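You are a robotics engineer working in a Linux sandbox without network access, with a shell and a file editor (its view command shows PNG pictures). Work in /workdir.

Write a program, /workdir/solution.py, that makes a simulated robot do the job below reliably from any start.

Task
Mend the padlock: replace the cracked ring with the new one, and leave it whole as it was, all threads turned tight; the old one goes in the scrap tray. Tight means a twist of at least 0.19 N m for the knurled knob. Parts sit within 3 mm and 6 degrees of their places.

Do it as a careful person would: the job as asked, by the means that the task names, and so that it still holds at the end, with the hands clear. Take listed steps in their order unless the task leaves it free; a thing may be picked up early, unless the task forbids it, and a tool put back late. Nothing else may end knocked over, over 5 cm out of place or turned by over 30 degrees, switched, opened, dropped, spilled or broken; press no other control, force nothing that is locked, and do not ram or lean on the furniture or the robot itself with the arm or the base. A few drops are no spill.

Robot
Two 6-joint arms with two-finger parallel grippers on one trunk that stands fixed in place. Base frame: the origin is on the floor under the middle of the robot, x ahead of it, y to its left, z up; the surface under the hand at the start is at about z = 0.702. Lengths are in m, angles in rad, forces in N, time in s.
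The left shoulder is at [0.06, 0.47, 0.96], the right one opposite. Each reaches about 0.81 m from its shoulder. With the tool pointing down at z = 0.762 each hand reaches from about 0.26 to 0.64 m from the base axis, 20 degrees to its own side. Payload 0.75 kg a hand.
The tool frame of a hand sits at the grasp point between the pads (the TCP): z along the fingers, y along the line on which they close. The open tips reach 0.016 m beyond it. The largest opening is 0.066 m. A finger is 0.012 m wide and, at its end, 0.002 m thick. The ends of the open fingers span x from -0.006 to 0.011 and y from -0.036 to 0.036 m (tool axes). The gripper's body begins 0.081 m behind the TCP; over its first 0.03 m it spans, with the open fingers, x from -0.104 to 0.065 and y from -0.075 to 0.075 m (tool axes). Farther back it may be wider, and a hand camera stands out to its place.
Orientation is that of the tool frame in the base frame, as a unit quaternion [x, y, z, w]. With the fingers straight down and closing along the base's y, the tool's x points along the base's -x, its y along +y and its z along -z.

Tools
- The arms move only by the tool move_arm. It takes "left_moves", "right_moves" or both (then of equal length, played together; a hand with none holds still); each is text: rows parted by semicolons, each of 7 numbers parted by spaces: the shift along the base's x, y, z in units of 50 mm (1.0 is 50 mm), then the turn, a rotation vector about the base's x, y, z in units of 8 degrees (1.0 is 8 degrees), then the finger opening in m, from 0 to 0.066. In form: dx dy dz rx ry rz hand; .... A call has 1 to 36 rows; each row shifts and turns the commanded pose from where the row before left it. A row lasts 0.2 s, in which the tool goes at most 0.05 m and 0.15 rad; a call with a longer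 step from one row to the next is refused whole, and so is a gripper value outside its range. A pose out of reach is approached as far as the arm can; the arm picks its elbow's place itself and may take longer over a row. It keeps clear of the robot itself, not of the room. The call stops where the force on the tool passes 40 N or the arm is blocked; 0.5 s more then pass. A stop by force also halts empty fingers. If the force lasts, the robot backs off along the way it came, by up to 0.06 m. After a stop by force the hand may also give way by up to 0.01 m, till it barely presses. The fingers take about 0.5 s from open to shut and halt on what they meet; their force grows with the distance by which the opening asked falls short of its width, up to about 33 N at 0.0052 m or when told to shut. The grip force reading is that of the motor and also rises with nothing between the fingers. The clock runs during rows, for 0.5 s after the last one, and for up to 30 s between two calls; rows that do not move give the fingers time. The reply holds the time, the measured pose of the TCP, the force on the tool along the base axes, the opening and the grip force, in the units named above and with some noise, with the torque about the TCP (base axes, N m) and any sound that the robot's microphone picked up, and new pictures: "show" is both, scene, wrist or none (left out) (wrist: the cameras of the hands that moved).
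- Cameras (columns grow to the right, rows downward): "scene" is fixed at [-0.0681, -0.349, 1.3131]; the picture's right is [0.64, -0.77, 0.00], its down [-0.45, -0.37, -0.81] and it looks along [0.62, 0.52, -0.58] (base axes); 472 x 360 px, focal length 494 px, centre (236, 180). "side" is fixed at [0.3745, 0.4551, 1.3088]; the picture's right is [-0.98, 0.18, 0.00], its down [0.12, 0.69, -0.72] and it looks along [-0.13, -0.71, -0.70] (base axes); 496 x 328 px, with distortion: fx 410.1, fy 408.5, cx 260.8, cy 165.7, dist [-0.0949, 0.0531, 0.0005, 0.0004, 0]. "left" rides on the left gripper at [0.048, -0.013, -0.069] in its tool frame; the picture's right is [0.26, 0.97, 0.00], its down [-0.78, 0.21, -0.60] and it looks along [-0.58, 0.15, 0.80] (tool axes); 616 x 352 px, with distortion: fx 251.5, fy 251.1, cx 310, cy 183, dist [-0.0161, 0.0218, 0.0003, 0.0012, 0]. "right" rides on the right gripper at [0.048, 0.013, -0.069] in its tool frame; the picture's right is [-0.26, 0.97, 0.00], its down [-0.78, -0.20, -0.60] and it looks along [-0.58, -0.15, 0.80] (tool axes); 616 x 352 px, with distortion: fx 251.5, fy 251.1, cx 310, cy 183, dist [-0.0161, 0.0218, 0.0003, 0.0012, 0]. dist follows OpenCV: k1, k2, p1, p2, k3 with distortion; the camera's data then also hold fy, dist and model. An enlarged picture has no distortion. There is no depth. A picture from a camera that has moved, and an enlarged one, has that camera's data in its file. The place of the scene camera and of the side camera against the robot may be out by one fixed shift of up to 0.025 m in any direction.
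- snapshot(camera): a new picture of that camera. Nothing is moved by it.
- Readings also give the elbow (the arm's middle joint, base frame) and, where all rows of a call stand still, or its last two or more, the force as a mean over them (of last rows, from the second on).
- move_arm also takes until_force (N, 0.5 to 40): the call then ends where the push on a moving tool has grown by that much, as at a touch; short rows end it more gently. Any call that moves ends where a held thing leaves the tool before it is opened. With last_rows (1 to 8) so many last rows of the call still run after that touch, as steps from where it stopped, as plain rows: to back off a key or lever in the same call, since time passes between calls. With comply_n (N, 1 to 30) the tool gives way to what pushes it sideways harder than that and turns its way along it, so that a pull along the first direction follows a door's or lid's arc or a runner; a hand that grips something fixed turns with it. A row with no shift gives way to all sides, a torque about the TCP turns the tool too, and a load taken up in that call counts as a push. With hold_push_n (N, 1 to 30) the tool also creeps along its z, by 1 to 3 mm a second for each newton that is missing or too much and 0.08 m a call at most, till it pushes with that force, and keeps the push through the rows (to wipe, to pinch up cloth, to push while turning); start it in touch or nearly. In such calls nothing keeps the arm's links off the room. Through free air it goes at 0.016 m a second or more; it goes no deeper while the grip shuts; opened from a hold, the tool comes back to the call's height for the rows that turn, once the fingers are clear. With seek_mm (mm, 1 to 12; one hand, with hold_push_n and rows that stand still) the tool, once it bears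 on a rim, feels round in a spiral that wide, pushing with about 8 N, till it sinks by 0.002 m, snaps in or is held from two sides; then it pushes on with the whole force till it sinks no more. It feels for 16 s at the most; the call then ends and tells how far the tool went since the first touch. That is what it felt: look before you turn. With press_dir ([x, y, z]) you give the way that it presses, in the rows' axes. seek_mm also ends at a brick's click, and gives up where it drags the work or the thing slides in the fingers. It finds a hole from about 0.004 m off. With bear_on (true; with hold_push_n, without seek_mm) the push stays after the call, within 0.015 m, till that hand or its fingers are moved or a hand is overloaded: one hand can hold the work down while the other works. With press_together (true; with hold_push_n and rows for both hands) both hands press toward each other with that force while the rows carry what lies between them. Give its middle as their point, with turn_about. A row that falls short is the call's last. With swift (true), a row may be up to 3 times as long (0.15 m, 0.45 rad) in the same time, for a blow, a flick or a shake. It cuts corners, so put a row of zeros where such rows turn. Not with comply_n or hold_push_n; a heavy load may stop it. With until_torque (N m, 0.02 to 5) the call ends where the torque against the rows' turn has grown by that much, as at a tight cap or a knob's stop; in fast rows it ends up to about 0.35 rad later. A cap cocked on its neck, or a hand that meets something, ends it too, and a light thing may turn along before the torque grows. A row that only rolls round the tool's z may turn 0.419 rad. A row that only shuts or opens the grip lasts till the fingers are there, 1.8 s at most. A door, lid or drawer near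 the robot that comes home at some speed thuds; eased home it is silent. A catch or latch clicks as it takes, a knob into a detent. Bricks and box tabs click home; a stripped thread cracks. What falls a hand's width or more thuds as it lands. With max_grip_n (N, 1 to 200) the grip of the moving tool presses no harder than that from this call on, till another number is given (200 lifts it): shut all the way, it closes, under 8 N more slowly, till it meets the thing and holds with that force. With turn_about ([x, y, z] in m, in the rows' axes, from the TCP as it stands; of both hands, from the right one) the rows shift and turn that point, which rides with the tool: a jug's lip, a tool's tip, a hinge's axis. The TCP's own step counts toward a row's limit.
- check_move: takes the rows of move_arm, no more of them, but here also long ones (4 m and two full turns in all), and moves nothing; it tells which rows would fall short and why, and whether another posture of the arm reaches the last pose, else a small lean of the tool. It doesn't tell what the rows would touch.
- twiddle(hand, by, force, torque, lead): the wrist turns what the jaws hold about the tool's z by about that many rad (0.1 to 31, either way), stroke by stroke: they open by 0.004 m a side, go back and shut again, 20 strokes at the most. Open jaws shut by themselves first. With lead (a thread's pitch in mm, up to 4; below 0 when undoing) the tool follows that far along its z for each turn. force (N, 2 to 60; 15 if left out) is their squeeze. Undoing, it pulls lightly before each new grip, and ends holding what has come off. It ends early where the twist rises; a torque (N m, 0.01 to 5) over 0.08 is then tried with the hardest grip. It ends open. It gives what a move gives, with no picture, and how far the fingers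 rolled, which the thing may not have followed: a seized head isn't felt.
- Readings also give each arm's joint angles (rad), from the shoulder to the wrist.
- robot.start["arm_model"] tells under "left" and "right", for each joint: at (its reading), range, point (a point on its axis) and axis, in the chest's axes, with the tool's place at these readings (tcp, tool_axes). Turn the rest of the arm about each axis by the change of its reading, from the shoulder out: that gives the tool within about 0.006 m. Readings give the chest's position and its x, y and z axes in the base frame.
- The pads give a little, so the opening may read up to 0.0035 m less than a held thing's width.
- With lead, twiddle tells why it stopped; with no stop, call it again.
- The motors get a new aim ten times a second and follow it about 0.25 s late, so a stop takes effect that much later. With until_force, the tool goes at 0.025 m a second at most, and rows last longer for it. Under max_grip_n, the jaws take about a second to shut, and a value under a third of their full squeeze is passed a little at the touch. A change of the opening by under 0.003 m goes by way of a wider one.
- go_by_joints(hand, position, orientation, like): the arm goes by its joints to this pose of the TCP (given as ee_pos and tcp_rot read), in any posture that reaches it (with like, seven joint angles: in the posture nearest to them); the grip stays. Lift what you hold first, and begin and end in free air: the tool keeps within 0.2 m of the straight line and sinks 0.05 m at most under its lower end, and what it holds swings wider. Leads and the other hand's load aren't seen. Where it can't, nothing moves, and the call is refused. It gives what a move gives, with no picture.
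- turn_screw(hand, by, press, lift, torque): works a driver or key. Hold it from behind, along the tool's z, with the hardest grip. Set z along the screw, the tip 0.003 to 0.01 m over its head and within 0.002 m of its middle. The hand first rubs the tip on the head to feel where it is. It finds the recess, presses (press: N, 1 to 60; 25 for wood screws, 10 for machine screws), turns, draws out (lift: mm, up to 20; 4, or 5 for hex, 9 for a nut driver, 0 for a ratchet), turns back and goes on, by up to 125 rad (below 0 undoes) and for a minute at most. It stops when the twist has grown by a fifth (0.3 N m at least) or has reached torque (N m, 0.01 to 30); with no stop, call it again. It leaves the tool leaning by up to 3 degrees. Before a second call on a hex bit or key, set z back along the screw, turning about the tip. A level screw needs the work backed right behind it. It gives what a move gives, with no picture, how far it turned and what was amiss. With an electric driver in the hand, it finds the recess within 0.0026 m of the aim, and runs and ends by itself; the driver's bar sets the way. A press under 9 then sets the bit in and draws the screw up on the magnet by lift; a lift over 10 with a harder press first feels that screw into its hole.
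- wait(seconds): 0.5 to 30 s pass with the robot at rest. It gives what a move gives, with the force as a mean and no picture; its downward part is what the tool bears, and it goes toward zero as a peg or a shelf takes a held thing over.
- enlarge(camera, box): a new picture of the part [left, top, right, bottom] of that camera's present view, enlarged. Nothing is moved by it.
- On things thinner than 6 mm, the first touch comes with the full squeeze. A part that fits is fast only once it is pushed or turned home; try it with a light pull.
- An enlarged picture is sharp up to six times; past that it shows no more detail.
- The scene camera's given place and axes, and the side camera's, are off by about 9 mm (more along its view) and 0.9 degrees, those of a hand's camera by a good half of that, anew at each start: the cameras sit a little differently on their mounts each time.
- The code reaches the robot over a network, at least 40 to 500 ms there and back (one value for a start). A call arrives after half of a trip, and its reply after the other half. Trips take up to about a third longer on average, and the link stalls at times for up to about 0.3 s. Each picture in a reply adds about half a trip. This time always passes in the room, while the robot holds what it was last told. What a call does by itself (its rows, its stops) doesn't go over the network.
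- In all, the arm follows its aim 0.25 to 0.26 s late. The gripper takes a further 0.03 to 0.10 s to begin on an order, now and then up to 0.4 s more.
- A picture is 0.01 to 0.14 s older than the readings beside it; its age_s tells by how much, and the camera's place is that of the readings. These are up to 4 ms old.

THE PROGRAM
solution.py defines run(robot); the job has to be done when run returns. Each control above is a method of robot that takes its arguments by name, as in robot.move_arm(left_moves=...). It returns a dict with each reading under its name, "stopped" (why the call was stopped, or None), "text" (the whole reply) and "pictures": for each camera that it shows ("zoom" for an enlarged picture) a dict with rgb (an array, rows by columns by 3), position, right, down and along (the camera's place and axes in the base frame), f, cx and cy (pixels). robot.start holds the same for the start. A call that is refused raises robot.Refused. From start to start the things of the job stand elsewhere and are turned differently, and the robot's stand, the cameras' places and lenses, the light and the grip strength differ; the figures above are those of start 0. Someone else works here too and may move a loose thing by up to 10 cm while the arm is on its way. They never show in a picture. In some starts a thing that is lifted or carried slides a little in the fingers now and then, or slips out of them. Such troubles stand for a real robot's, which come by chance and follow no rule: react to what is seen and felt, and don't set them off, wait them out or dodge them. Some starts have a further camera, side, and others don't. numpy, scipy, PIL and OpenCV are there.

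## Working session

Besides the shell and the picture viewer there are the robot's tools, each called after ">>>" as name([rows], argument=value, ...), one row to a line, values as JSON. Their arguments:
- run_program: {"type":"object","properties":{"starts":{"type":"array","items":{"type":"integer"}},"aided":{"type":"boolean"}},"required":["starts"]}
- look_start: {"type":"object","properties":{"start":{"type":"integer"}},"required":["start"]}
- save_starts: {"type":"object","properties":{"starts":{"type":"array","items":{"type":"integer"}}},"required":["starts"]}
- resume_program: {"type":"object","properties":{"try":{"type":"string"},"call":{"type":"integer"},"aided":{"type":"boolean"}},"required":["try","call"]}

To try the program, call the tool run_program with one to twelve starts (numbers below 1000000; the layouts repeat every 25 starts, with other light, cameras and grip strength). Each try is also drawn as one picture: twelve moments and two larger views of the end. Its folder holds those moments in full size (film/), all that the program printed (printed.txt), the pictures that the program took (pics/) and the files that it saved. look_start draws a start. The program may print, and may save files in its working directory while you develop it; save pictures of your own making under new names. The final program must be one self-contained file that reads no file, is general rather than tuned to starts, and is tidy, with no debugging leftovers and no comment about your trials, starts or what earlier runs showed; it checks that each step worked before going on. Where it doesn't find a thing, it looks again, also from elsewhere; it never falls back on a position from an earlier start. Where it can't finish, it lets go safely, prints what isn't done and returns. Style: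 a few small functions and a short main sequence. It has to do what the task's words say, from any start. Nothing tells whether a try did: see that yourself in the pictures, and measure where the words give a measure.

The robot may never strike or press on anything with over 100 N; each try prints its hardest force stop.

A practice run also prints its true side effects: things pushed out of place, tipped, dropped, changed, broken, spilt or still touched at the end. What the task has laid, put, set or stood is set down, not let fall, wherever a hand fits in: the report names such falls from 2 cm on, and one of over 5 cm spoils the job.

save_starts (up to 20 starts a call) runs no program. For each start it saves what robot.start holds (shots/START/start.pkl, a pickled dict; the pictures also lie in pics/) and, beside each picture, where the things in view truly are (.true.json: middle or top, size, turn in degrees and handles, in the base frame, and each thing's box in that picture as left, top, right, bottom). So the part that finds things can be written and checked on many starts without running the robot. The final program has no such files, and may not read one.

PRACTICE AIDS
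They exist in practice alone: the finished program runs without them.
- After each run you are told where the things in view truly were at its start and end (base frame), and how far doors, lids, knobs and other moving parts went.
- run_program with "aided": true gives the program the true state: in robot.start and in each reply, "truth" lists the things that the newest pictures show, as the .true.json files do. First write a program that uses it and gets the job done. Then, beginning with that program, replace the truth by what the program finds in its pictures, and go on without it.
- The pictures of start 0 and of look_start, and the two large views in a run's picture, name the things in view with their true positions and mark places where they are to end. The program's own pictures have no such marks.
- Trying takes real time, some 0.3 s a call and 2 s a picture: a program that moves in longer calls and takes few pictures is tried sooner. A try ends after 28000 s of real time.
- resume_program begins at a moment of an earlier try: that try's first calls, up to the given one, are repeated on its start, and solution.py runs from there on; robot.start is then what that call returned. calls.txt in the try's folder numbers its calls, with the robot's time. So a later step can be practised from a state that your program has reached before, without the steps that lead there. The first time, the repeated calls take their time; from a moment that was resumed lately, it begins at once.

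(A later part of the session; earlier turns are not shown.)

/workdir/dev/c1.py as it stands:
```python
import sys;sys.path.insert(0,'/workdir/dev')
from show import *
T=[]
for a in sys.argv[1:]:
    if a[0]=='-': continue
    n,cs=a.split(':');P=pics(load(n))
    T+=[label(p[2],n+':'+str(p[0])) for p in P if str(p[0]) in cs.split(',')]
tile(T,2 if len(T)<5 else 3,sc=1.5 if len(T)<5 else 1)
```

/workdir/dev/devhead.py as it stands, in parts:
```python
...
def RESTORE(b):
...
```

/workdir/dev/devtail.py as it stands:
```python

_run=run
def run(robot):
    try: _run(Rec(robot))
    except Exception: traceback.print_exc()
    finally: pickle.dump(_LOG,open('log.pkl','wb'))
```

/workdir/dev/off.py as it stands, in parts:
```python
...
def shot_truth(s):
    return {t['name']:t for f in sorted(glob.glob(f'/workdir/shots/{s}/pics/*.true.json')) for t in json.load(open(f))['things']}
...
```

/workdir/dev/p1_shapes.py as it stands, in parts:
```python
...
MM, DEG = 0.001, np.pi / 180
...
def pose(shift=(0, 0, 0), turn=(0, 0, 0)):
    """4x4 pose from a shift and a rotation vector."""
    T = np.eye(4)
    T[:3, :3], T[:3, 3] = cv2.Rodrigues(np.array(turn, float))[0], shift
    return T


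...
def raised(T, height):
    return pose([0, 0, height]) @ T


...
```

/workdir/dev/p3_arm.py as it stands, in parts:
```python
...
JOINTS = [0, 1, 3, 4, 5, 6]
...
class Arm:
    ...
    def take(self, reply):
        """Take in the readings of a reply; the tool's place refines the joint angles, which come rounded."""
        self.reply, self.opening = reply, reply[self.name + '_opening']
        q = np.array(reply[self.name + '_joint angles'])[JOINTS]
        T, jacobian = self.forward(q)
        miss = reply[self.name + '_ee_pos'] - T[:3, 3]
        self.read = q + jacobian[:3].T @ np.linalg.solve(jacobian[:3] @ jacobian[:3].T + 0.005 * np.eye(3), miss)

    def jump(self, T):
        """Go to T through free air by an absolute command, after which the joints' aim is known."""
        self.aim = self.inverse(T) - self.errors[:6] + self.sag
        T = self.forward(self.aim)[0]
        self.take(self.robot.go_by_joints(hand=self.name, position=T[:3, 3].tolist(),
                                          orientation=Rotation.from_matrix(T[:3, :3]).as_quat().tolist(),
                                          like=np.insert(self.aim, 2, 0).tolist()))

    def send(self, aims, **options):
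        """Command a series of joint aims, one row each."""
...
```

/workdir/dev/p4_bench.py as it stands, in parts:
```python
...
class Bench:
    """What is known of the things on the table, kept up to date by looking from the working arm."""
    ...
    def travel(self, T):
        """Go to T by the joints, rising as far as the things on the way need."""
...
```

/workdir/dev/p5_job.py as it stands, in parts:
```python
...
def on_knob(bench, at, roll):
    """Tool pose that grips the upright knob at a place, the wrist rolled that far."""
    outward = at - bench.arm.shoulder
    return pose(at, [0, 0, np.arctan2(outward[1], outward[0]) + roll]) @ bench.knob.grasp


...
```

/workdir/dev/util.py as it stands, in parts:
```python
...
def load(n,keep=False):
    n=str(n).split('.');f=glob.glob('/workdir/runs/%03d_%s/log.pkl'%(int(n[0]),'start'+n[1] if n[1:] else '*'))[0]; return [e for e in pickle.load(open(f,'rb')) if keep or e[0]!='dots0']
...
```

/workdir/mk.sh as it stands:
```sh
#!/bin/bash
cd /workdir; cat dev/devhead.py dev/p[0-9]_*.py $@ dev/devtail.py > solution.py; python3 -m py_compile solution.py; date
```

View /workdir/v/a.png

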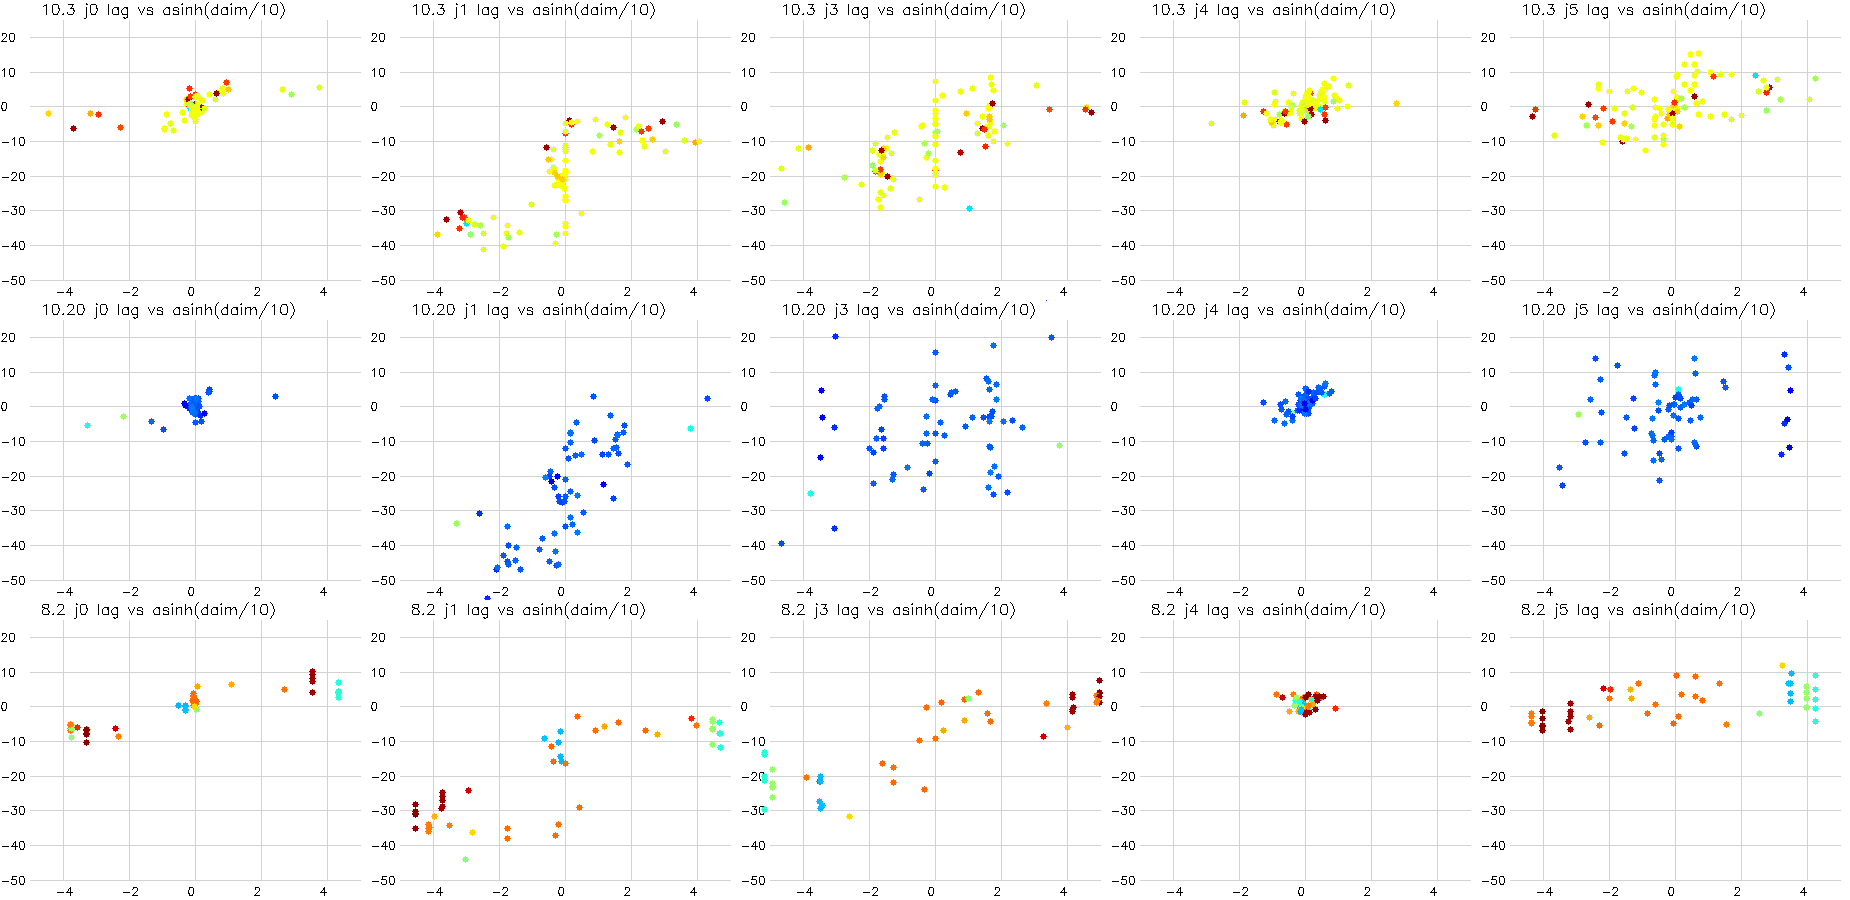

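```bash
cd /workdir && cat > dev/x3.py <<'E'
def run(robot):
    b=Bench(robot);RESTORE(b);a=b.arm
    b.travel(raised(on_knob(b,b.knob.pose[:3,3],0),0.05));a.jump(a.tool)
    np.set_printoptions(formatter={'float':lambda v:'%3.0f'%v},linewidth=200)
    a0=a.aim.copy();f=open('out.txt','w')
    for n in (20,10,5,2):
        Q=[]
        for s in [1,1,1,-1,-1,-1]*2:
            a.send(np.linspace(a.aim,a.aim+np.array([0,0,0,0,.008,0])*s,n+1)[1:]);Q.append(a.read-a0)
        print(n,'\n',np.array(Q).T[1:5]*1e3,file=f)
    for n in (20,):
        Q=[]
        for s in [1,1,1,-1,-1,-1]:
            for i in range(n): a.send([a.aim+np.array([0,0,0,0,.008/n,0])*s])
            Q.append(a.read-a0)
        print(n,'calls\n',np.array(Q).T[1:5]*1e3,file=f)
    f.close()
E
./mk.sh dev/x3.py
```

```text
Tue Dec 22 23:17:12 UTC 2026
```

>>> resume_program(try="010_start20", call=7, aided=true)

```text
start 20: the program ran to its end; ended at 237 s after 170 calls; force stops 0; side effects: none; picture: runs/013_start20/film.png
truly, at the start (base frame, m): letter ring middle [0.475, 0.05, 0.73], turned -90.0 degrees; letter ring middle [0.475, 0.05, 0.742], turned -90.0 degrees; letter ring middle [0.475, 0.05, 0.754], turned -90.0 degrees; new ring middle [0.482, 0.226, 0.715], turned -139.0 degrees; end plate middle [0.494, 0.05, 0.777], turned -90.0 degrees; knurled knob middle [0.475, 0.05, 0.792], turned -90.0 degrees; cracked ring middle [0.475, 0.05, 0.766], turned -90.0 degrees; scrap top [0.475, -0.065, 0.716], turned -90.0 degrees; padlock frame middle [0.494, 0.05, 0.751], turned -90.0 degrees; mending board middle [0.475, 0.05, 0.711], turned -90.0 degrees; scrap tray middle [0.475, -0.065, 0.723], turned -90.0 degrees
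truly, at the end (base frame, m): letter ring middle [0.475, 0.05, 0.73], turned -90.0 degrees; letter ring middle [0.475, 0.05, 0.742], turned -90.0 degrees; letter ring middle [0.475, 0.05, 0.754], turned -90.0 degrees; new ring middle [0.482, 0.226, 0.715], turned -139.0 degrees; end plate middle [0.494, 0.05, 0.777], turned -90.0 degrees; knurled knob middle [0.475, 0.05, 0.792], turned -90.0 degrees; cracked ring middle [0.475, 0.05, 0.766], turned -90.0 degrees; scrap top [0.475, -0.065, 0.716], turned -90.0 degrees; padlock frame middle [0.494, 0.05, 0.751], turned -90.0 degrees; mending board middle [0.475, 0.05, 0.711], turned -90.0 degrees; scrap tray middle [0.475, -0.065, 0.723], turned -90.0 degrees; striped rag middle [0.87, 0.17, 0.956], its own corners [[0.837, 0.352, 0.942], [0.798, 0.044, 0.942], [0.966, 0.057, 0.942], [0.984, 0.244, 0.942]], 60% lying open; large screwdriver middle [0.841, -0.085, 0.955], turned 96.0 degrees
```

```bash
cd /workdir && cat runs/013_start20/out.txt; python - <<'E'
import pickle,numpy as np
L=pickle.load(open('/workdir/runs/013_start20/log.pkl','rb'))
Q=np.array([r['left_joint angles'] for n,k,r in L[1:] if 'time' in r and 'left_joint angles' in r])[-120:]
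for j in(3,5): print(' '.join('%d'%v for v in np.round((Q[:,j]-Q[0,j])*1e3)))
E
```

```text
20 
 [[ 17  12   9   8   8  19  18  17  -3  -1   6  21]
 [ 52  27  52  36  28  18  44  34  89  41  34  20]
 [ -1  -1  -1  -1  -1  -1  -1  -1  -1  -1  -1  -1]
 [-17  15   9   9   5  -1 -11   9 -14   3   0  -4]]
10 
 [[ 26  25  30  30  30  29  28  28  27  28  27  27]
 [-12  18 -22  18  -0   4  10  15  15  -2   1  20]
 [ -1  -1  -1  -0  -0  -1  -1  -1  -1  -1  -1  -1]
 [ 19   5  41   9  18   7   8  11  22  20  13  -3]]
5 
 [[ 26  26  26  26  26  26  26  26  25  25  26  26]
 [ 22  20   4   3  -6  -1  22   4   4  -4   6   8]
 [ -0  -1  -1  -1  -0  -0  -1  -1  -1  -0  -0  -0]
 [  2  11  21  17  19  12   1  14  28  27   8  -0]]
2 
 [[ 25  25  23  23  23  24  23  23  23  23  24  24]
 [ 11  19  39  13  -1  -2  25   6  25   4   1  -3]
 [ -0  -0  -0  -0  -3  -3  -1  -0  -1  -0  -0  -1]
 [  0  10   8  21  18  12  -5  20  12  18  17  13]]
20 calls
 [[ 21  17   3   3   8  28]
 [ 18  20  50  38  31 -16]
 [ -0  -1  -0  -1  -0  -1]
 [  5  20  11   9   3  19]]
0 0 0 21 19 21 22 22 22 22 35 35 33 33 22 8 8 8 8 15 17 17 29 31 31 31 29 29 29 29 36 38 45 47 47 47 47 17 17 17 28 29 29 29 29 43 45 45 45 54 70 70 71 71 71 63 47 47 47 47 47 47 47 47 47 45 50 54 59 59 50 50 47 47 43 43 35 35 35 35 35 35 35 35 29 17 17 19 19 36 38 36 33 33 33 31 31 28 28 28 28 28 28 3 3 3 3 1 1 1 -6 19 19 19 15 15 -4 -6 -6 -19
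0 0 0 -10 -8 -8 -12 -12 -12 -12 -15 -10 -10 -10 -3 9 9 9 9 2 2 2 -7 -7 -7 -7 2 2 2 2 -5 -5 -10 -10 -10 -10 -10 18 18 18 9 9 9 9 9 0 0 0 0 -5 -12 -12 -12 -12 -12 -1 13 11 9 9 9 9 13 13 13 13 2 2 -5 -5 4 -1 6 7 7 7 9 7 7 7 7 7 7 7 11 16 13 11 9 -3 -3 0 0 2 2 2 -3 2 2 0 0 0 0 14 13 13 13 13 13 13 14 -7 -7 -7 -1 -1 9 11 11 16
```

```bash
cd /workdir && python - <<'E'
import sys;sys.path.insert(0,'dev')
from off import *
for s in range(25):
    t=shot_truth(s);o=[]
    for n in('knurled knob','new ring','scrap tray'):
        c=np.array(t[n]['centre']);o.append('%s L%.0f R%.0f'%(np.round(c[:2]*1e3).astype(int),norm(c[:2]-[.06,.47])*1e3,norm(c[:2]-[.06,-.47])*1e3))
    print(s,' | '.join(o),t['mending board']['yaw'])
E
python dev/log.py 10.3 48 330 -q | grep -v -e '# follow' -e learn | cut -c1-150 | sed 's/  */ /g'
```

```text
0 [425 -50] L635 R556 | [365 -38] L593 R529 | [408  53] L543 R628 -90.0
1 [425   0] L595 R595 | [360 -62] L611 R506 | [318  63] L482 R592 -90.0
2 [425 150] L485 R719 | [419 221] L437 R779 | [341 132] L440 R664 -90.0
3 [425 100] L520 R677 | [494 215] L503 R811 | [425 -15] L607 R583 -90.0
4 [475 100] L556 R705 | [531 239] L525 R851 | [380  90] L497 R645 -90.0
5 [425 150] L485 R719 | [385 298] L368 R834 | [425  35] L568 R623 -90.0
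6 [525 100] L594 R736 | [427 326] L394 R877 | [470 180] L502 R769 -90.0
7 [425 150] L485 R719 | [302  99] L443 R618 | [425  35] L568 R623 -90.0
8 [475 -50] L665 R590 | [409  83] L521 R654 | [ 496 -147] L756 R543 -90.0
9 [475 100] L556 R705 | [521 183] L543 R799 | [475 -15] L638 R616 -90.0
10 [425 100] L520 R677 | [361  65] L505 R614 | [332 249] L350 R769 -90.0
11 [475  50] L590 R665 | [574   9] L690 R703 | [466 183] L497 R769 -90.0
12 [425 100] L520 R677 | [374 266] L374 R800 | [425 -15] L607 R583 -90.0
13 [425  50] L556 R635 | [434 215] L453 R780 | [425 -65] L648 R545 -90.0
14 [425 150] L485 R719 | [346 266] L351 R790 | [443  60] L561 R654 -90.0
15 [425 100] L520 R677 | [354 161] L427 R696 | [425 -15] L607 R583 -90.0
16 [475 100] L556 R705 | [430 213] L450 R777 | [383  76] L509 R634 -90.0
17 [425 100] L520 R677 | [473 257] L465 R836 | [323 106] L449 R633 -90.0
18 [475 -50] L665 R590 | [487  74] L582 R692 | [ 475 -165] L759 R515 -90.0
19 [425 100] L520 R677 | [331 199] L383 R722 | [426  13] L585 R606 -90.0
20 [475  50] L590 R665 | [482 226] L487 R814 | [475 -65] L677 R580 -90.0
21 [475  50] L590 R665 | [383 112] L482 R666 | [475 -65] L677 R580 -90.0
22 [425   0] L595 R595 | [473 112] L547 R714 | [323  24] L518 R560 -90.0
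23 [425   0] L595 R595 | [523  50] L625 R696 | [365 133] L455 R676 -90.0
24 [475 150] L524 R746 | [345 231] L372 R757 | [530  65] L620 R712 -90.0
48 # pull step=[-0.3 0.5 0. ][ 0.3 -0. 0.1]
49 # pull step=[-0.4 1. 0.6][ 0.4 0.1 -0.1]
52 # frame T=[0. 0. 0.] yaw 0.0 tilt 0.0 share=0
52 # inspect thing=knob step=[ 0. 0.2 -0. ][ 0. -0. -0.] share=0.7107 T=[-0.9 -0.2 86.6] yaw 0.0 tilt 0.0
55 # pull step=[-0.3 1.8 0.2][0.3 0.3 0.4]
56 # pull step=[-0.4 1.9 0.4][ 0.4 0.3 -0.2]
59 # frame T=[0. 0. 0.] yaw 0.0 tilt 0.0 share=0
59 # inspect thing=knob step=[ 0.7 -0.4 -0.1][ 0. -0. 0.] share=0.7851 T=[-0.2 -0.6 87.6] yaw 0.0 tilt 0.0
63 # pull step=[ 0.6 -1. 4.6][-0.1 0.2 0.4]
64 # pulled stays=0.9322 follows=0.4083
65 # STEP step=set_aside thing=knob
66 # set down T=[ 0. 80. 11.] yaw -87.7 tilt 0.1 tool=[-0.9 79.8 19.1] yaw -165.0 tilt 180.0
73 # lowered miss=[-0.8 0.4 -2.3][0.2 0.2 0. ]
76 # frame T=[-0.5 -0.7 -0. ] yaw 0.0 tilt 0.0 share=0.7059
76 # inspect thing=knob step=[-0.4 0.1 -1.3][0.2 0.1 0.7] share=0.7326 T=[ 0.4 79.6 11. ] yaw -87.0 tilt 0.1
76 # STEP step=set_aside thing=knob
76 # STEP step=set_aside thing=end plate
78 # frame T=[-0.5 -0.7 -0. ] yaw 0.0 tilt 0.0 share=0.55
79 # inspect thing=end plate step=[ 0.1 -0.3 0.2][ 0.1 -0.1 0.7] share=0.9415 T=[19.1 -0.3 65.2] yaw 0.7 tilt 0.1
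79 # pick T=[19.1 -0.3 65.2] yaw 0.7 tilt 0.1 tool=[22.6 -0.3 79.2] yaw -179.3 tilt 179.9
87 # frame T=[-0.5 -0.7 -0. ] yaw 0.0 tilt 0.0 share=0
88 # inspect thing=end plate step=[ 0.2 -0. 0.2][-0.4 -0.2 -0.2] share=0.9345 T=[ 19. -0.9 101.5] yaw 0.5 tilt 0.2
88 # held step=[-0. -0. -0.9][ 0.3 -0.1 0.2]
89 # set down T=[-20. 130. 7.2] yaw 14.8 tilt 4.9 tool=[-15.6 131.2 19.9] yaw -165.0 tilt 175.0
100 # lowered miss=[-0.7 0.6 -1.2][0.3 0.4 0.1]
103 # frame T=[-0.5 -0.7 -0. ] yaw 0.0 tilt 0.0 share=0
104 # inspect thing=end plate step=[-0.1 0.3 -3.1][ 1.9 -4.3 0.1] share=0.8325 T=[-19.3 129.6 4.2] yaw 14.8 tilt 0.1
104 # STEP step=set_aside thing=end plate
104 # STEP step=scrap thing=cracked ring
106 # frame T=[ 0.2 -0.4 0. ] yaw 0.1 tilt 0.0 share=0.7416
107 # inspect thing=cracked ring step=[ 0.3 0.2 -0.2][0.4 0.3 1.5] share=0.9107 T=[ 0.3 0.2 53.8] yaw 1.5 tilt 0.5
107 # pick T=[ 0.3 0.2 53.8] yaw 1.5 tilt 0.5 tool=[ 3.9 0.2 67.3] yaw -178.5 tilt 179.5
114 # frame T=[ 0.1 -0.1 -0. ] yaw 0.3 tilt 0.0 share=0.6889
115 # inspect thing=cracked ring step=[-0.2 0.7 -0.1][-0.4 -2. -0.5] share=0.8271 T=[ 1.3 0.9 91.9] yaw 1.0 tilt 1.7
115 # held step=[-0.3 0.7 -1.5][ 0.2 -2.2 0.5]
118 # frame T=[ 0.4 -0.3 -0. ] yaw 0.1 tilt 0.0 share=0.7857
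119 # inspect thing=scrap tray step=[-0.3 -1.7 -0.3][-0. 0.1 -0.2] share=0.8354 T=[ -0.3 -115.2 10.7] yaw -90.2 tilt 0.1
119 # set down T=[ -0.3 -115.2 12.9] yaw 149.5 tilt 7.8 tool=[ -4.5 -112.1 24.1] yaw -30.0 tilt 170.0
124 # lowered miss=[-1.5 1.9 -1.2][ 0.7 0.4 -0.2]
127 # frame T=[ 0.4 -0.3 -0. ] yaw 0.1 tilt 0.0 share=0
128 # inspect thing=cracked ring step=[ 1.3 0.1 -3. ][ 4.5 7.2 -1. ] share=0.9842 T=[ 2.5 -117.1 10.1] yaw 148.8 tilt 0.1
128 # STEP step=scrap thing=cracked ring
128 # STEP step=fit_on thing=new ring
128 # seated miss=[ -69.5 -114.8 48. ][-0. -0. 0.1]
130 # frame T=[ 0.4 -0.3 -0. ] yaw 0.1 tilt 0.0 share=0
131 # inspect thing=new ring step=[-0.6 0.6 0.5][ 0.1 -0.1 0.9] share=0.8889 T=[ 69.4 115.1 6.5] yaw 0.9 tilt 0.2
131 # letters score=0.763 flip=0 turn=188 seen=0.1771
131 # pick T=[ 69.4 115.1 6.5] yaw 0.9 tilt 0.2 tool=[ 71.9 112.6 19.5] yaw 135.9 tilt 179.8
140 # frame T=[ 0.4 -0.3 -0. ] yaw 0.1 tilt 0.0 share=0
141 # inspect thing=new ring step=[ 0.5 -0.4 1.2][0.1 0.1 0.1] share=0.9202 T=[ 70.4 114.4 47.9] yaw 0.9 tilt 0.2
141 # letters score=0.6993 flip=0 turn=99 seen=0.2555
141 # held step=[ 0.8 0. -0.3][ -0.4 0.2 -144.1]
143 # frame T=[ 0.5 0.3 -0. ] yaw 0.1 tilt 0.0 share=0.8272
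144 # inspect thing=new ring step=[-0.1 -0.1 -0.2][-0. 0.3 0.1] share=0.8231 T=[ -1.6 0.3 100.8] yaw 0.2 tilt 0.5
144 # letters score=0.6759 flip=0 turn=0 seen=0.2539
144 # held step=[ 0.7 0.1 -0.1][ 0. 0.3 -144.3]
153 # lowered miss=[ -0.3 -0.2 -11.8][ 0.1 0.3 -0. ]
154 # frame T=[0.7 0.4 0. ] yaw 0.3 tilt 0.0 share=0.7523
157 # frame T=[0.3 0.2 0. ] yaw -0.3 tilt 0.0 share=0.7778
158 # inspect thing=new ring step=[0. 0. 0.1][-0. -0.1 0.1] share=0.8168 T=[ 0. 0.6 96.3] yaw 0.2 tilt 0.1
158 # letters score=0.6501 flip=0 turn=0 seen=0.2548
158 # held step=[ 0.7 0.1 -0.1][ -0.1 0.2 -144.3]
170 # lowered miss=[ -0.5 1. -11.9][0.2 0.2 0.1]
171 # frame T=[ 0.9 -0.6 0. ] yaw 0.3 tilt 0.0 share=0.6667
174 # frame T=[ 0.7 -0.7 0. ] yaw 0.3 tilt 0.0 share=0.8875
175 # inspect thing=new ring step=[-0. 0. 0.][-0. -0. -0.] share=0.8244 T=[ 1.4 -0.7 96.7] yaw -0.5 tilt 0.4
175 # letters score=0.6524 flip=0 turn=0 seen=0.2547
175 # held step=[ 0.7 0.1 -0.1][ -0.1 0.2 -144.3]
189 # lowered miss=[ 0.6 -0.6 -1.4][-0.1 -0.2 -0. ]
192 # frame T=[ 0.4 -0.6 0. ] yaw 0.0 tilt 0.0 share=0.8222
193 # inspect thing=new ring step=[-0.4 0.3 -0.9][-0.1 -0.2 0.6] share=0.9576 T=[-0. -1. 54.5] yaw 1.0 tilt 0.0
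193 # letters score=0.738 flip=0 turn=359 seen=0.2084
193 # STEP step=fit_on thing=new ring
193 # seated miss=[ 0.4 0.3 -0.5][0. 0. 0.]
193 # STEP step=fit_on thing=end plate
193 # seated miss=[ 38.7 -130.2 60.8][ -0. 0.1 -14.8]
195 # frame T=[ 0.4 -0.6 0. ] yaw 0.0 tilt 0.0 share=0
196 # inspect thing=end plate step=[ 0.3 -0.3 0.3][-0.1 0. 0. ] share=0.9434 T=[-19. 129.3 4.4] yaw 14.8 tilt 0.1
196 # pick T=[-19. 129.3 4.4] yaw 14.8 tilt 0.1 tool=[-15.7 130.2 18.4] yaw -165.2 tilt 179.9
203 # frame T=[ 0.4 -0.6 0. ] yaw 0.0 tilt 0.0 share=0
204 # inspect thing=end plate step=[0.5 0.1 0. ][0.8 0.1 0.2] share=0.9172 T=[-22. 133. 40.8] yaw 14.9 tilt 0.9
204 # held step=[-1.6 0. -1.1][-0.6 -0.4 -0. ]
206 # frame T=[ 0.4 -0.6 0. ] yaw 0.0 tilt 0.0 share=0
207 # inspect thing=end plate step=[ 0.1 0. -0.3][-0.3 -0.4 -0.4] share=0.8047 T=[17.1 1.7 94.3] yaw -0.5 tilt 0.5
207 # held step=[-1.7 0.1 -0.9][-0.2 -0.8 0.4]
213 # lowered miss=[ 0.5 -0.1 0.3][ 0. -0. 0.]
216 # frame T=[ 0.4 -0.6 0. ] yaw 0.0 tilt 0.0 share=0.4737
217 # inspect thing=end plate step=[-0.2 0. 0.5][ 0.1 -0. 0.4] share=0.904 T=[18.7 -0.5 65.2] yaw 0.4 tilt 0.1
217 # STEP step=fit_on thing=end plate
217 # seated miss=[ 0.7 -0.1 -0.2][-0. 0. -0.4]
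217 # STEP step=start_thread thing=knob
219 # frame T=[ 0.2 -0.3 0. ] yaw 0.0 tilt 0.0 share=0.6538
219 # inspect thing=knob step=[ 0.9 -0.2 -0.1][-0. -0. 1.1] share=0.7253 T=[ 1.3 79.4 10.9] yaw -85.9 tilt 0.1
219 # pick T=[ 1.3 79.4 10.9] yaw -85.9 tilt 0.1 tool=[ 2.1 79.5 19.9] yaw -175.9 tilt 179.9
226 # frame T=[ 0.1 -0.2 0. ] yaw 0.1 tilt 0.0 share=0.7059
226 # inspect thing=knob step=[-0.5 -0.6 1.5][-0.6 1. 0.2] share=0.7684 T=[ 0.6 78.2 50. ] yaw -85.8 tilt 1.3
226 # held step=[ 1.3 -0.5 -1.2][ 1.2 -0.2 89.7]
228 # frame T=[ 0.1 -0.2 0. ] yaw 0.1 tilt 0.0 share=0
228 # inspect thing=knob step=[-0.3 -0. -0.3][-1.7 -0.5 0.1] share=0.7895 T=[ -0.4 -0.1 105. ] yaw 103.4 tilt 1.9
228 # held step=[ 1.3 -0.2 -0.9][ 0.1 1.8 -0.1]
235 # lowered miss=[-0.5 0.8 -0.6][ 0.2 0.2 -0. ]
237 # started T=[ 1.8 -1.7 88.1] yaw 166.4 tilt 2.1
239 # pull step=[-0.7 0.8 0.4][ 0.3 0.3 -0.2]
240 # pull step=[-0.6 0.8 0.7][0.3 0.2 0.5]
241 # STEP step=tighten thing=knob
243 # frame T=[ 0.1 -0.2 0. ] yaw 0.1 tilt 0.0 share=0
243 # inspect thing=knob step=[-1.4 0.9 -0.2][-0. -0. -0.] share=0.6333 T=[ 0.4 -0.8 87.9] yaw 166.4 tilt 2.1
247 # frame T=[ 0.1 -0.2 0. ] yaw 0.1 tilt 0.0 share=0
247 # inspect thing=knob step=[-0.2 0.5 0.4][-0. -0. -0.] share=0.6364 T=[ 0.2 -0.3 87.2] yaw 166.4 tilt 2.1
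253 # frame T=[ 0.1 -0.2 0. ] yaw 0.1 tilt 0.0 share=0
253 # inspect thing=knob step=[ 0.4 -0.2 0.3][-0. -0. 0.] share=0.7069 T=[ 0.6 -0.5 86.5] yaw 166.4 tilt 2.1
260 # frame T=[ 0.1 -0.2 0. ] yaw 0.1 tilt 0.0 share=0
260 # inspect thing=knob step=[ 0.4 0.2 -0.2][-0. -0. -0.] share=0.6838 T=[ 1. -0.3 85.2] yaw 166.4 tilt 2.1
264 # frame T=[ 0.1 -0.2 0. ] yaw 0.1 tilt 0.0 share=0
264 # inspect thing=knob step=[-0.2 0. -0.2][-0. -0. 0.] share=0.6441 T=[ 0.8 -0.3 84. ] yaw 166.4 tilt 2.1
267 # frame T=[ 0.1 -0.2 0. ] yaw 0.1 tilt 0.0 share=0
267 # inspect thing=knob step=[-1.1 0.1 -0.2][-0. -0. -0.] share=0.595 T=[-0.2 -0.2 82.7] yaw 166.4 tilt 2.1
273 # frame T=[ 0.1 -0.2 0. ] yaw 0.1 tilt 0.0 share=0.1818
273 # inspect thing=knob step=[-0.6 1. -2.3][-0. 0. -0.] share=0.5918 T=[ 0.3 0.7 80.7] yaw 166.4 tilt 2.1
273 # TROUBLE why=the knob is not where it should be
276 # STEP step=tighten thing=knob
284 # frame T=[ 0.1 -0.2 0. ] yaw 0.1 tilt 0.0 share=0.3333
284 # inspect thing=knob step=[-0.7 0.3 -0.1][-0. 0. 0.] share=0.6356 T=[ 0.2 0. 81.8] yaw 166.4 tilt 2.1
290 move_arm 439.5 l [0.4237, 0.1017, 0.8019] F [-1.5, 0.6, 0.8] M [-0.01, -0.05, -0.02] g 0.0254 7.5 j3 1.22 j6 0.11 stopped in row 9 (left hand): th
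296 # frame T=[ 0.1 -0.2 0. ] yaw 0.1 tilt 0.0 share=0
296 # inspect thing=knob step=[ 0.5 0. -1.8][0. 0. 0.] share=0.6458 T=[ 0.7 0. 80. ] yaw 166.4 tilt 2.1
306 # twist lag=[ 1.7 -33.6 -5.1 -0.6 -5. -7.7] q=0.473 torque=[-0.01, -0.03, 0.08]
307 # twist lag=[ 2.9 -33.3 -5.6 -2.6 -5.6 -14.7] q=0.45 torque=[0.01, -0.05, 0.32]
308 # twist lag=[ 2.9 -32.4 -7.6 -2.6 -3.1 -23.7] q=0.429 torque=[-0.02, 0.11, 0.38]
309 # twist lag=[ 3.7 -32.5 -7.4 -4.3 -3. -13.7] q=0.389 torque=[0.04, -0.01, 0.35]
310 # twist lag=[ 3.1 -32.4 -7.7 -2.5 -1.2 -19.7] q=0.365 torque=[0.06, 0.06, 0.35]
311 # twist lag=[ 3.6 -32.1 -7.9 -4.4 -1.5 -10.7] q=0.326 torque=[0.04, 0.01, 0.32]
312 # twist lag=[ 3.1 -31.6 -8.4 -2.5 0.7 -18.7] q=0.304 torque=[0.01, 0.14, 0.3]
313 # twist lag=[ 3.6 -31.6 -8.3 -4.3 1.8 -8.7] q=0.264 torque=[0.09, -0.03, 0.29]
314 # twist lag=[ 3.5 -31.3 -8.7 -4.4 0.3 -10.7] q=0.236 torque=[-0.17, -0.03, 0.27]
315 # twist lag=[ 2.8 -30.2 -11.2 -2.6 5.3 -15.7] q=0.211 torque=[0.06, 0.08, 0.3]
316 # twist lag=[ 2.5 -30.4 -10.4 -2.7 2. -14.7] q=0.18 torque=[-0.1, -0.02, 0.24]
317 # twist lag=[ 2.4 -30.1 -10.6 -2.8 1.7 -12.7] q=0.148 torque=[0.02, -0.03, 0.23]
318 # twist lag=[ 2.4 -30.3 -11. -4.8 1.5 -7.7] q=0.113 torque=[0.07, -0.02, 0.22]
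319 # twist lag=[ 2.3 -30.2 -11.1 -4.8 1.4 -4.7] q=0.08 torque=[0.02, -0.02, 0.18]
```

```bash
cd /workdir && python dev/log.py 10.3 236 330 -q -t | grep ' T ' | sed 's/new \[[^|]*|//; s/cracked \[[^|]*|//' | cut -c1-200; python dev/c1.py 10.3:118,127,155,158,207,228 -n
```

```text
236      T  plate [0.445, 0.099, 0.777] -90.0/0 | knob [0.425, 0.099, 0.799] 143.0/0 |  frame [0.444, 0.1, 0.751] -90.0/0
238      T  plate [0.445, 0.098, 0.777] -90.0/1 | knob [0.426, 0.098, 0.799] -152.0/1 |  frame [0.445, 0.099, 0.752] -90.0/1
243      T  plate [0.444, 0.1, 0.777] -90.0/0 | knob [0.425, 0.1, 0.798] -152.0/0 |  frame [0.444, 0.099, 0.751] -90.0/0
247      T  plate [0.444, 0.1, 0.777] -91.0/0 | knob [0.425, 0.1, 0.797] -88.0/0 |  frame [0.444, 0.1, 0.751] -91.0/0
253      T  plate [0.444, 0.1, 0.777] -91.0/0 | knob [0.425, 0.1, 0.796] -26.0/0 |  frame [0.444, 0.1, 0.751] -91.0/0
260      T  plate [0.444, 0.1, 0.777] -91.0/0 | knob [0.426, 0.1, 0.795] 37.0/0 |  frame [0.445, 0.1, 0.751] -91.0/0
264      T  plate [0.444, 0.1, 0.777] -91.0/0 | knob [0.426, 0.1, 0.794] 99.0/0 |  frame [0.445, 0.1, 0.751] -91.0/0
267      T  plate [0.444, 0.1, 0.777] -91.0/0 | knob [0.425, 0.1, 0.793] 162.0/0 |  frame [0.444, 0.1, 0.751] -91.0/0
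268      T  plate [0.444, 0.1, 0.777] -91.0/0 | knob [0.425, 0.1, 0.793] 162.0/0 |  frame [0.444, 0.1, 0.751] -91.0/0
273      T  plate [0.444, 0.1, 0.777] -91.0/0 | knob [0.425, 0.1, 0.793] 162.0/0 |  frame [0.444, 0.1, 0.751] -91.0/0
284      T  plate [0.444, 0.1, 0.777] -91.0/0 | knob [0.425, 0.1, 0.792] -135.0/0 |  frame [0.444, 0.1, 0.751] -91.0/0
291      T  plate [0.445, 0.098, 0.777] -89.0/2 | knob [0.426, 0.097, 0.792] 125.0/2 |  frame [0.445, 0.098, 0.752] -89.0/2
296      T  plate [0.444, 0.1, 0.777] -89.0/0 | knob [0.426, 0.099, 0.792] 125.0/0 |  frame [0.445, 0.1, 0.751] -89.0/0
320      T  plate [0.444, 0.099, 0.777] -92.0/0 | knob [0.426, 0.1, 0.792] 117.0/0 |  frame [0.445, 0.1, 0.751] -91.0/0
```

View /workdir/v/a.png

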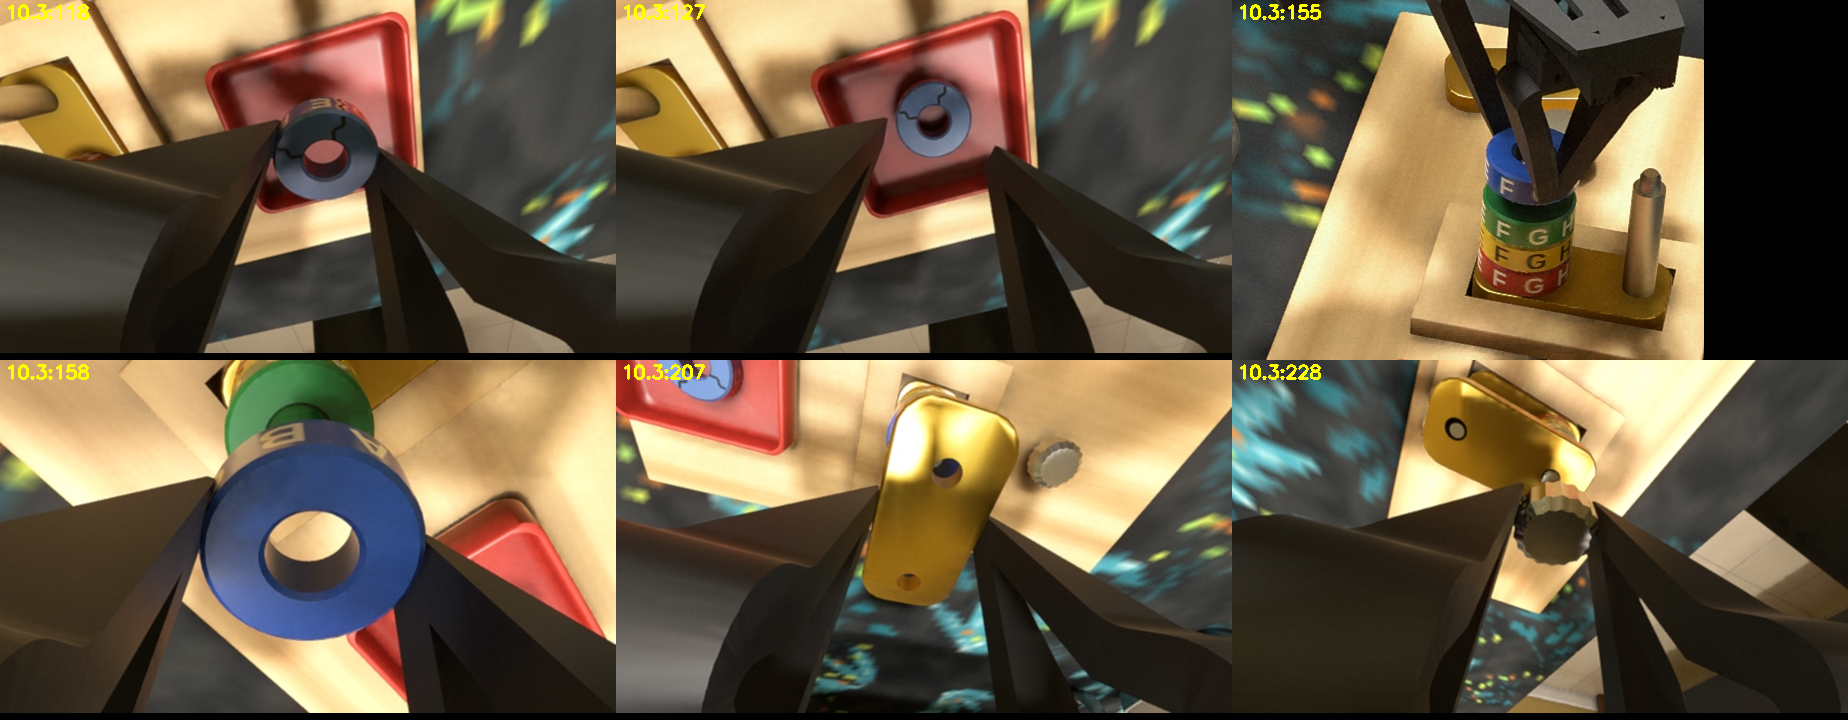

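```bash
cd /workdir && cat > dev/x3.py <<'E'
def run(robot):
    b=Bench(robot);RESTORE(b);a=b.arm
    b.travel(raised(on_knob(b,b.knob.pose[:3,3],0),0.05));a.jump(a.tool)
    a0=a.aim.copy();f=open('out.txt','w')
    def series(name,row,n,js):
        Q=[]
        for s in [1]*n+[-1]*n:
            a.take(robot.move_arm(left_moves=' '.join('%.6f'%(v*s) for v in row)+' .066'));Q.append(a.read-a0)
        print(name,file=f)
        for j in js: print(JOINTS[j],':',' '.join('%d'%v+(' |' if i==n-1 else '') for i,v in enumerate(np.round(np.array(Q)[:,j]*1e3))),file=f)
    series('radial',[-.002,.002,0,0,0,0],35,(1,2,4))
    series('pitch',[0,0,0,-.0025,-.0025,0],45,(1,2,4))
    series('yaw',[0,0,0,0,0,.001/8/DEG],45,(2,3,4,5))
    series('side',[0,0,0,-.0025,.0025,0],40,(0,2,3,4))
    f.close()
E
./mk.sh dev/x3.py
```

```text
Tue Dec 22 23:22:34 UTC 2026
```

>>> resume_program(try="010_start20", call=7, aided=true)

```text
start 20: the program ran to its end; ended at 288 s after 332 calls; force stops 0; side effects: none; picture: runs/014_start20/film.png
truly, at the start (base frame, m): letter ring middle [0.475, 0.05, 0.73], turned -90.0 degrees; letter ring middle [0.475, 0.05, 0.742], turned -90.0 degrees; letter ring middle [0.475, 0.05, 0.754], turned -90.0 degrees; new ring middle [0.482, 0.226, 0.715], turned -139.0 degrees; end plate middle [0.494, 0.05, 0.777], turned -90.0 degrees; knurled knob middle [0.475, 0.05, 0.792], turned -90.0 degrees; cracked ring middle [0.475, 0.05, 0.766], turned -90.0 degrees; scrap top [0.475, -0.065, 0.716], turned -90.0 degrees; padlock frame middle [0.494, 0.05, 0.751], turned -90.0 degrees; mending board middle [0.475, 0.05, 0.711], turned -90.0 degrees; scrap tray middle [0.475, -0.065, 0.723], turned -90.0 degrees
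truly, at the end (base frame, m): letter ring middle [0.475, 0.05, 0.73], turned -90.0 degrees; letter ring middle [0.475, 0.05, 0.742], turned -90.0 degrees; letter ring middle [0.475, 0.05, 0.754], turned -90.0 degrees; new ring middle [0.482, 0.226, 0.715], turned -139.0 degrees; end plate middle [0.494, 0.05, 0.777], turned -90.0 degrees; knurled knob middle [0.475, 0.05, 0.792], turned -90.0 degrees; cracked ring middle [0.475, 0.05, 0.766], turned -90.0 degrees; scrap top [0.475, -0.065, 0.716], turned -90.0 degrees; padlock frame middle [0.494, 0.05, 0.751], turned -90.0 degrees; mending board middle [0.475, 0.05, 0.711], turned -90.0 degrees; scrap tray middle [0.475, -0.065, 0.723], turned -90.0 degrees; striped rag middle [0.87, 0.17, 0.956], its own corners [[0.837, 0.352, 0.942], [0.798, 0.044, 0.942], [0.966, 0.057, 0.942], [0.984, 0.244, 0.942]], 60% lying open; large screwdriver middle [0.841, -0.085, 0.955], turned 96.0 degrees
```

```bash
cd /workdir && cat runs/014_start20/out.txt
```

```text
radial
1 : 21 22 22 22 22 22 22 22 22 22 22 22 21 21 20 20 19 19 19 18 18 18 17 15 14 3 3 2 2 1 1 -6 -7 -7 -8 | -8 -8 -8 -8 -9 -9 -9 -9 -9 -8 -8 -8 -8 -8 -7 -7 -7 -7 -6 -3 -2 -2 4 4 5 5 5 5 14 15 16 22 23 23 24
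3 : 9 8 7 7 7 6 6 8 9 9 25 25 26 27 27 46 48 48 48 50 50 50 50 59 59 80 80 81 81 81 81 97 98 98 99 | 99 99 90 90 90 90 85 85 68 67 67 67 67 67 53 52 52 52 52 42 41 41 29 29 27 27 27 27 10 8 8 -7 -9 -9 -9
5 : 4 5 5 4 4 5 5 2 1 1 -7 -7 -7 -8 -7 -17 -17 -17 -17 -18 -17 -17 -17 -23 -23 -33 -33 -33 -33 -33 -33 -42 -42 -42 -42 | -42 -42 -35 -35 -35 -35 -33 -34 -23 -23 -23 -23 -24 -24 -16 -16 -16 -16 -16 -11 -10 -10 -5 -5 -4 -4 -4 -4 6 7 7 15 13 13 13
pitch
1 : 23 23 24 24 24 24 24 24 24 24 24 24 23 23 23 22 22 22 22 22 21 21 21 21 17 16 15 15 15 11 11 10 10 9 10 9 10 9 0 0 -1 -2 -3 -3 -3 | -3 -4 -4 -5 -5 -5 -5 -5 -5 -6 -6 -6 -6 -6 -6 -7 -7 -7 -6 -7 -6 -7 -7 -7 -7 -8 -8 2 3 2 2 2 2 2 2 2 2 2 2 15 16 16 16 16 17
3 : -8 -8 -8 -8 -8 10 10 10 10 11 11 31 30 30 31 31 31 31 30 30 31 31 31 31 57 58 59 59 59 62 64 64 65 65 57 57 55 55 88 88 88 90 90 90 90 | 90 90 90 90 90 89 90 89 89 89 90 67 67 67 67 76 77 77 71 67 76 77 77 77 77 77 75 34 39 41 41 41 41 41 41 41 41 41 41 8 7 6 6 6 5
5 : 12 12 12 12 14 -7 -7 -7 -7 -7 -7 -17 -17 -17 -17 -16 -16 -16 -18 -18 -17 -17 -17 -18 -38 -39 -39 -38 -37 -38 -39 -39 -40 -39 -34 -33 -33 -33 -63 -63 -62 -64 -63 -63 -61 | -61 -61 -61 -61 -61 -62 -62 -62 -62 -62 -61 -40 -40 -40 -40 -48 -49 -48 -42 -40 -47 -48 -48 -48 -48 -47 -44 -17 -23 -24 -24 -24 -24 -24 -24 -24 -24 -24 -24 4 6 6 5 5 6
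yaw
3 : 5 5 5 5 4 5 6 6 6 10 11 11 11 11 11 11 11 12 11 18 20 20 10 10 10 9 8 8 8 7 7 6 6 -7 -8 -8 -8 -8 -8 6 -4 -4 -4 -4 13 | 13 13 24 23 22 22 10 10 6 6 6 5 4 4 11 11 12 12 13 13 13 13 11 12 11 11 11 13 11 10 10 20 21 20 20 20 20 4 -1 -1 -1 -2 -3 -3 -3
4 : -1 -1 -1 -1 -1 -1 -1 -1 -1 -1 -1 -1 -1 -1 -1 -1 -1 -1 -1 -1 -1 1 1 1 1 1 1 1 2 1 1 1 1 1 1 1 1 1 2 -4 -3 -3 -3 -3 -3 | -3 -3 -3 -2 -3 -3 -3 -3 -3 -3 -3 -3 -3 -3 -2 -2 -2 -2 -2 -2 -2 -2 -2 -2 -2 -2 -2 -2 -2 -2 -2 -2 -2 -2 -2 -2 -2 -2 -3 -3 -3 -3 -3 -3 -1
5 : 6 5 5 5 5 -2 -2 -2 -2 -3 -3 -3 -3 -3 -3 -3 -3 1 0 -7 -8 -7 2 2 2 2 2 2 3 4 4 4 4 14 12 11 11 11 11 4 11 11 11 11 -2 | -2 -2 -7 -7 -6 -7 2 -2 8 7 8 8 9 8 -3 -3 -4 -4 -4 -4 -4 -4 4 3 3 3 -2 -3 0 2 2 -7 -4 0 0 0 0 7 11 11 11 11 11 11 11
6 : 0 0 0 0 0 3 3 3 3 3 3 3 3 3 3 5 5 16 16 16 16 16 16 16 16 16 16 16 28 28 28 28 28 28 28 28 28 28 28 40 40 40 40 43 43 | 43 43 43 43 43 43 43 43 40 40 40 40 40 40 36 36 36 36 36 36 36 36 24 24 24 24 21 21 21 21 21 21 21 19 19 17 17 16 14 14 14 14 14 14 3
side
0 : 1 1 1 0 1 1 1 1 0 0 0 0 0 0 0 0 0 0 0 0 0 0 -1 -1 -1 0 -1 0 -1 -1 -1 -1 -1 -1 -1 -1 -2 -1 -2 -2 | -2 -2 -2 -2 -2 -2 -2 -2 -2 -2 -2 -3 -3 -3 -3 -3 -3 -3 -3 -3 -3 -3 -3 -3 -3 -3 -3 -3 -3 -3 -3 -3 -3 -3 -3 -3 -3 -3 -3 -3
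3 : -3 -3 -3 -6 -3 -4 -4 -4 -8 -8 -8 -8 -8 -8 -3 -3 -3 -3 -3 -3 -1 -1 20 20 21 13 14 14 13 13 13 13 23 15 15 14 13 20 22 22 | 22 22 22 21 21 21 6 1 1 1 1 1 15 15 15 15 15 15 15 15 15 15 15 14 13 13 13 13 13 12 11 11 11 18 19 19 19 18 18 18
4 : -1 -1 -1 -1 -1 -1 -1 -1 0 0 0 0 0 0 9 9 8 8 8 8 8 8 8 8 8 8 8 8 8 8 8 8 15 15 15 15 16 16 16 16 | 16 16 16 16 15 15 16 15 15 15 15 15 15 15 15 15 15 15 15 8 8 8 8 8 8 8 8 8 8 8 8 8 8 8 8 8 1 1 1 1
5 : 11 11 11 11 12 12 12 12 14 11 11 11 11 11 4 4 4 4 4 4 4 4 -8 -8 -8 0 -2 -2 -2 -2 -2 -2 -8 -2 -2 -1 -2 -7 -7 -7 | -7 -4 -4 -4 -4 -4 4 7 7 7 7 7 -4 -2 -3 -3 -3 -3 -3 -3 -2 -2 -2 -1 0 0 0 0 0 0 0 0 0 -5 -6 -6 -1 -1 -1 -1
```

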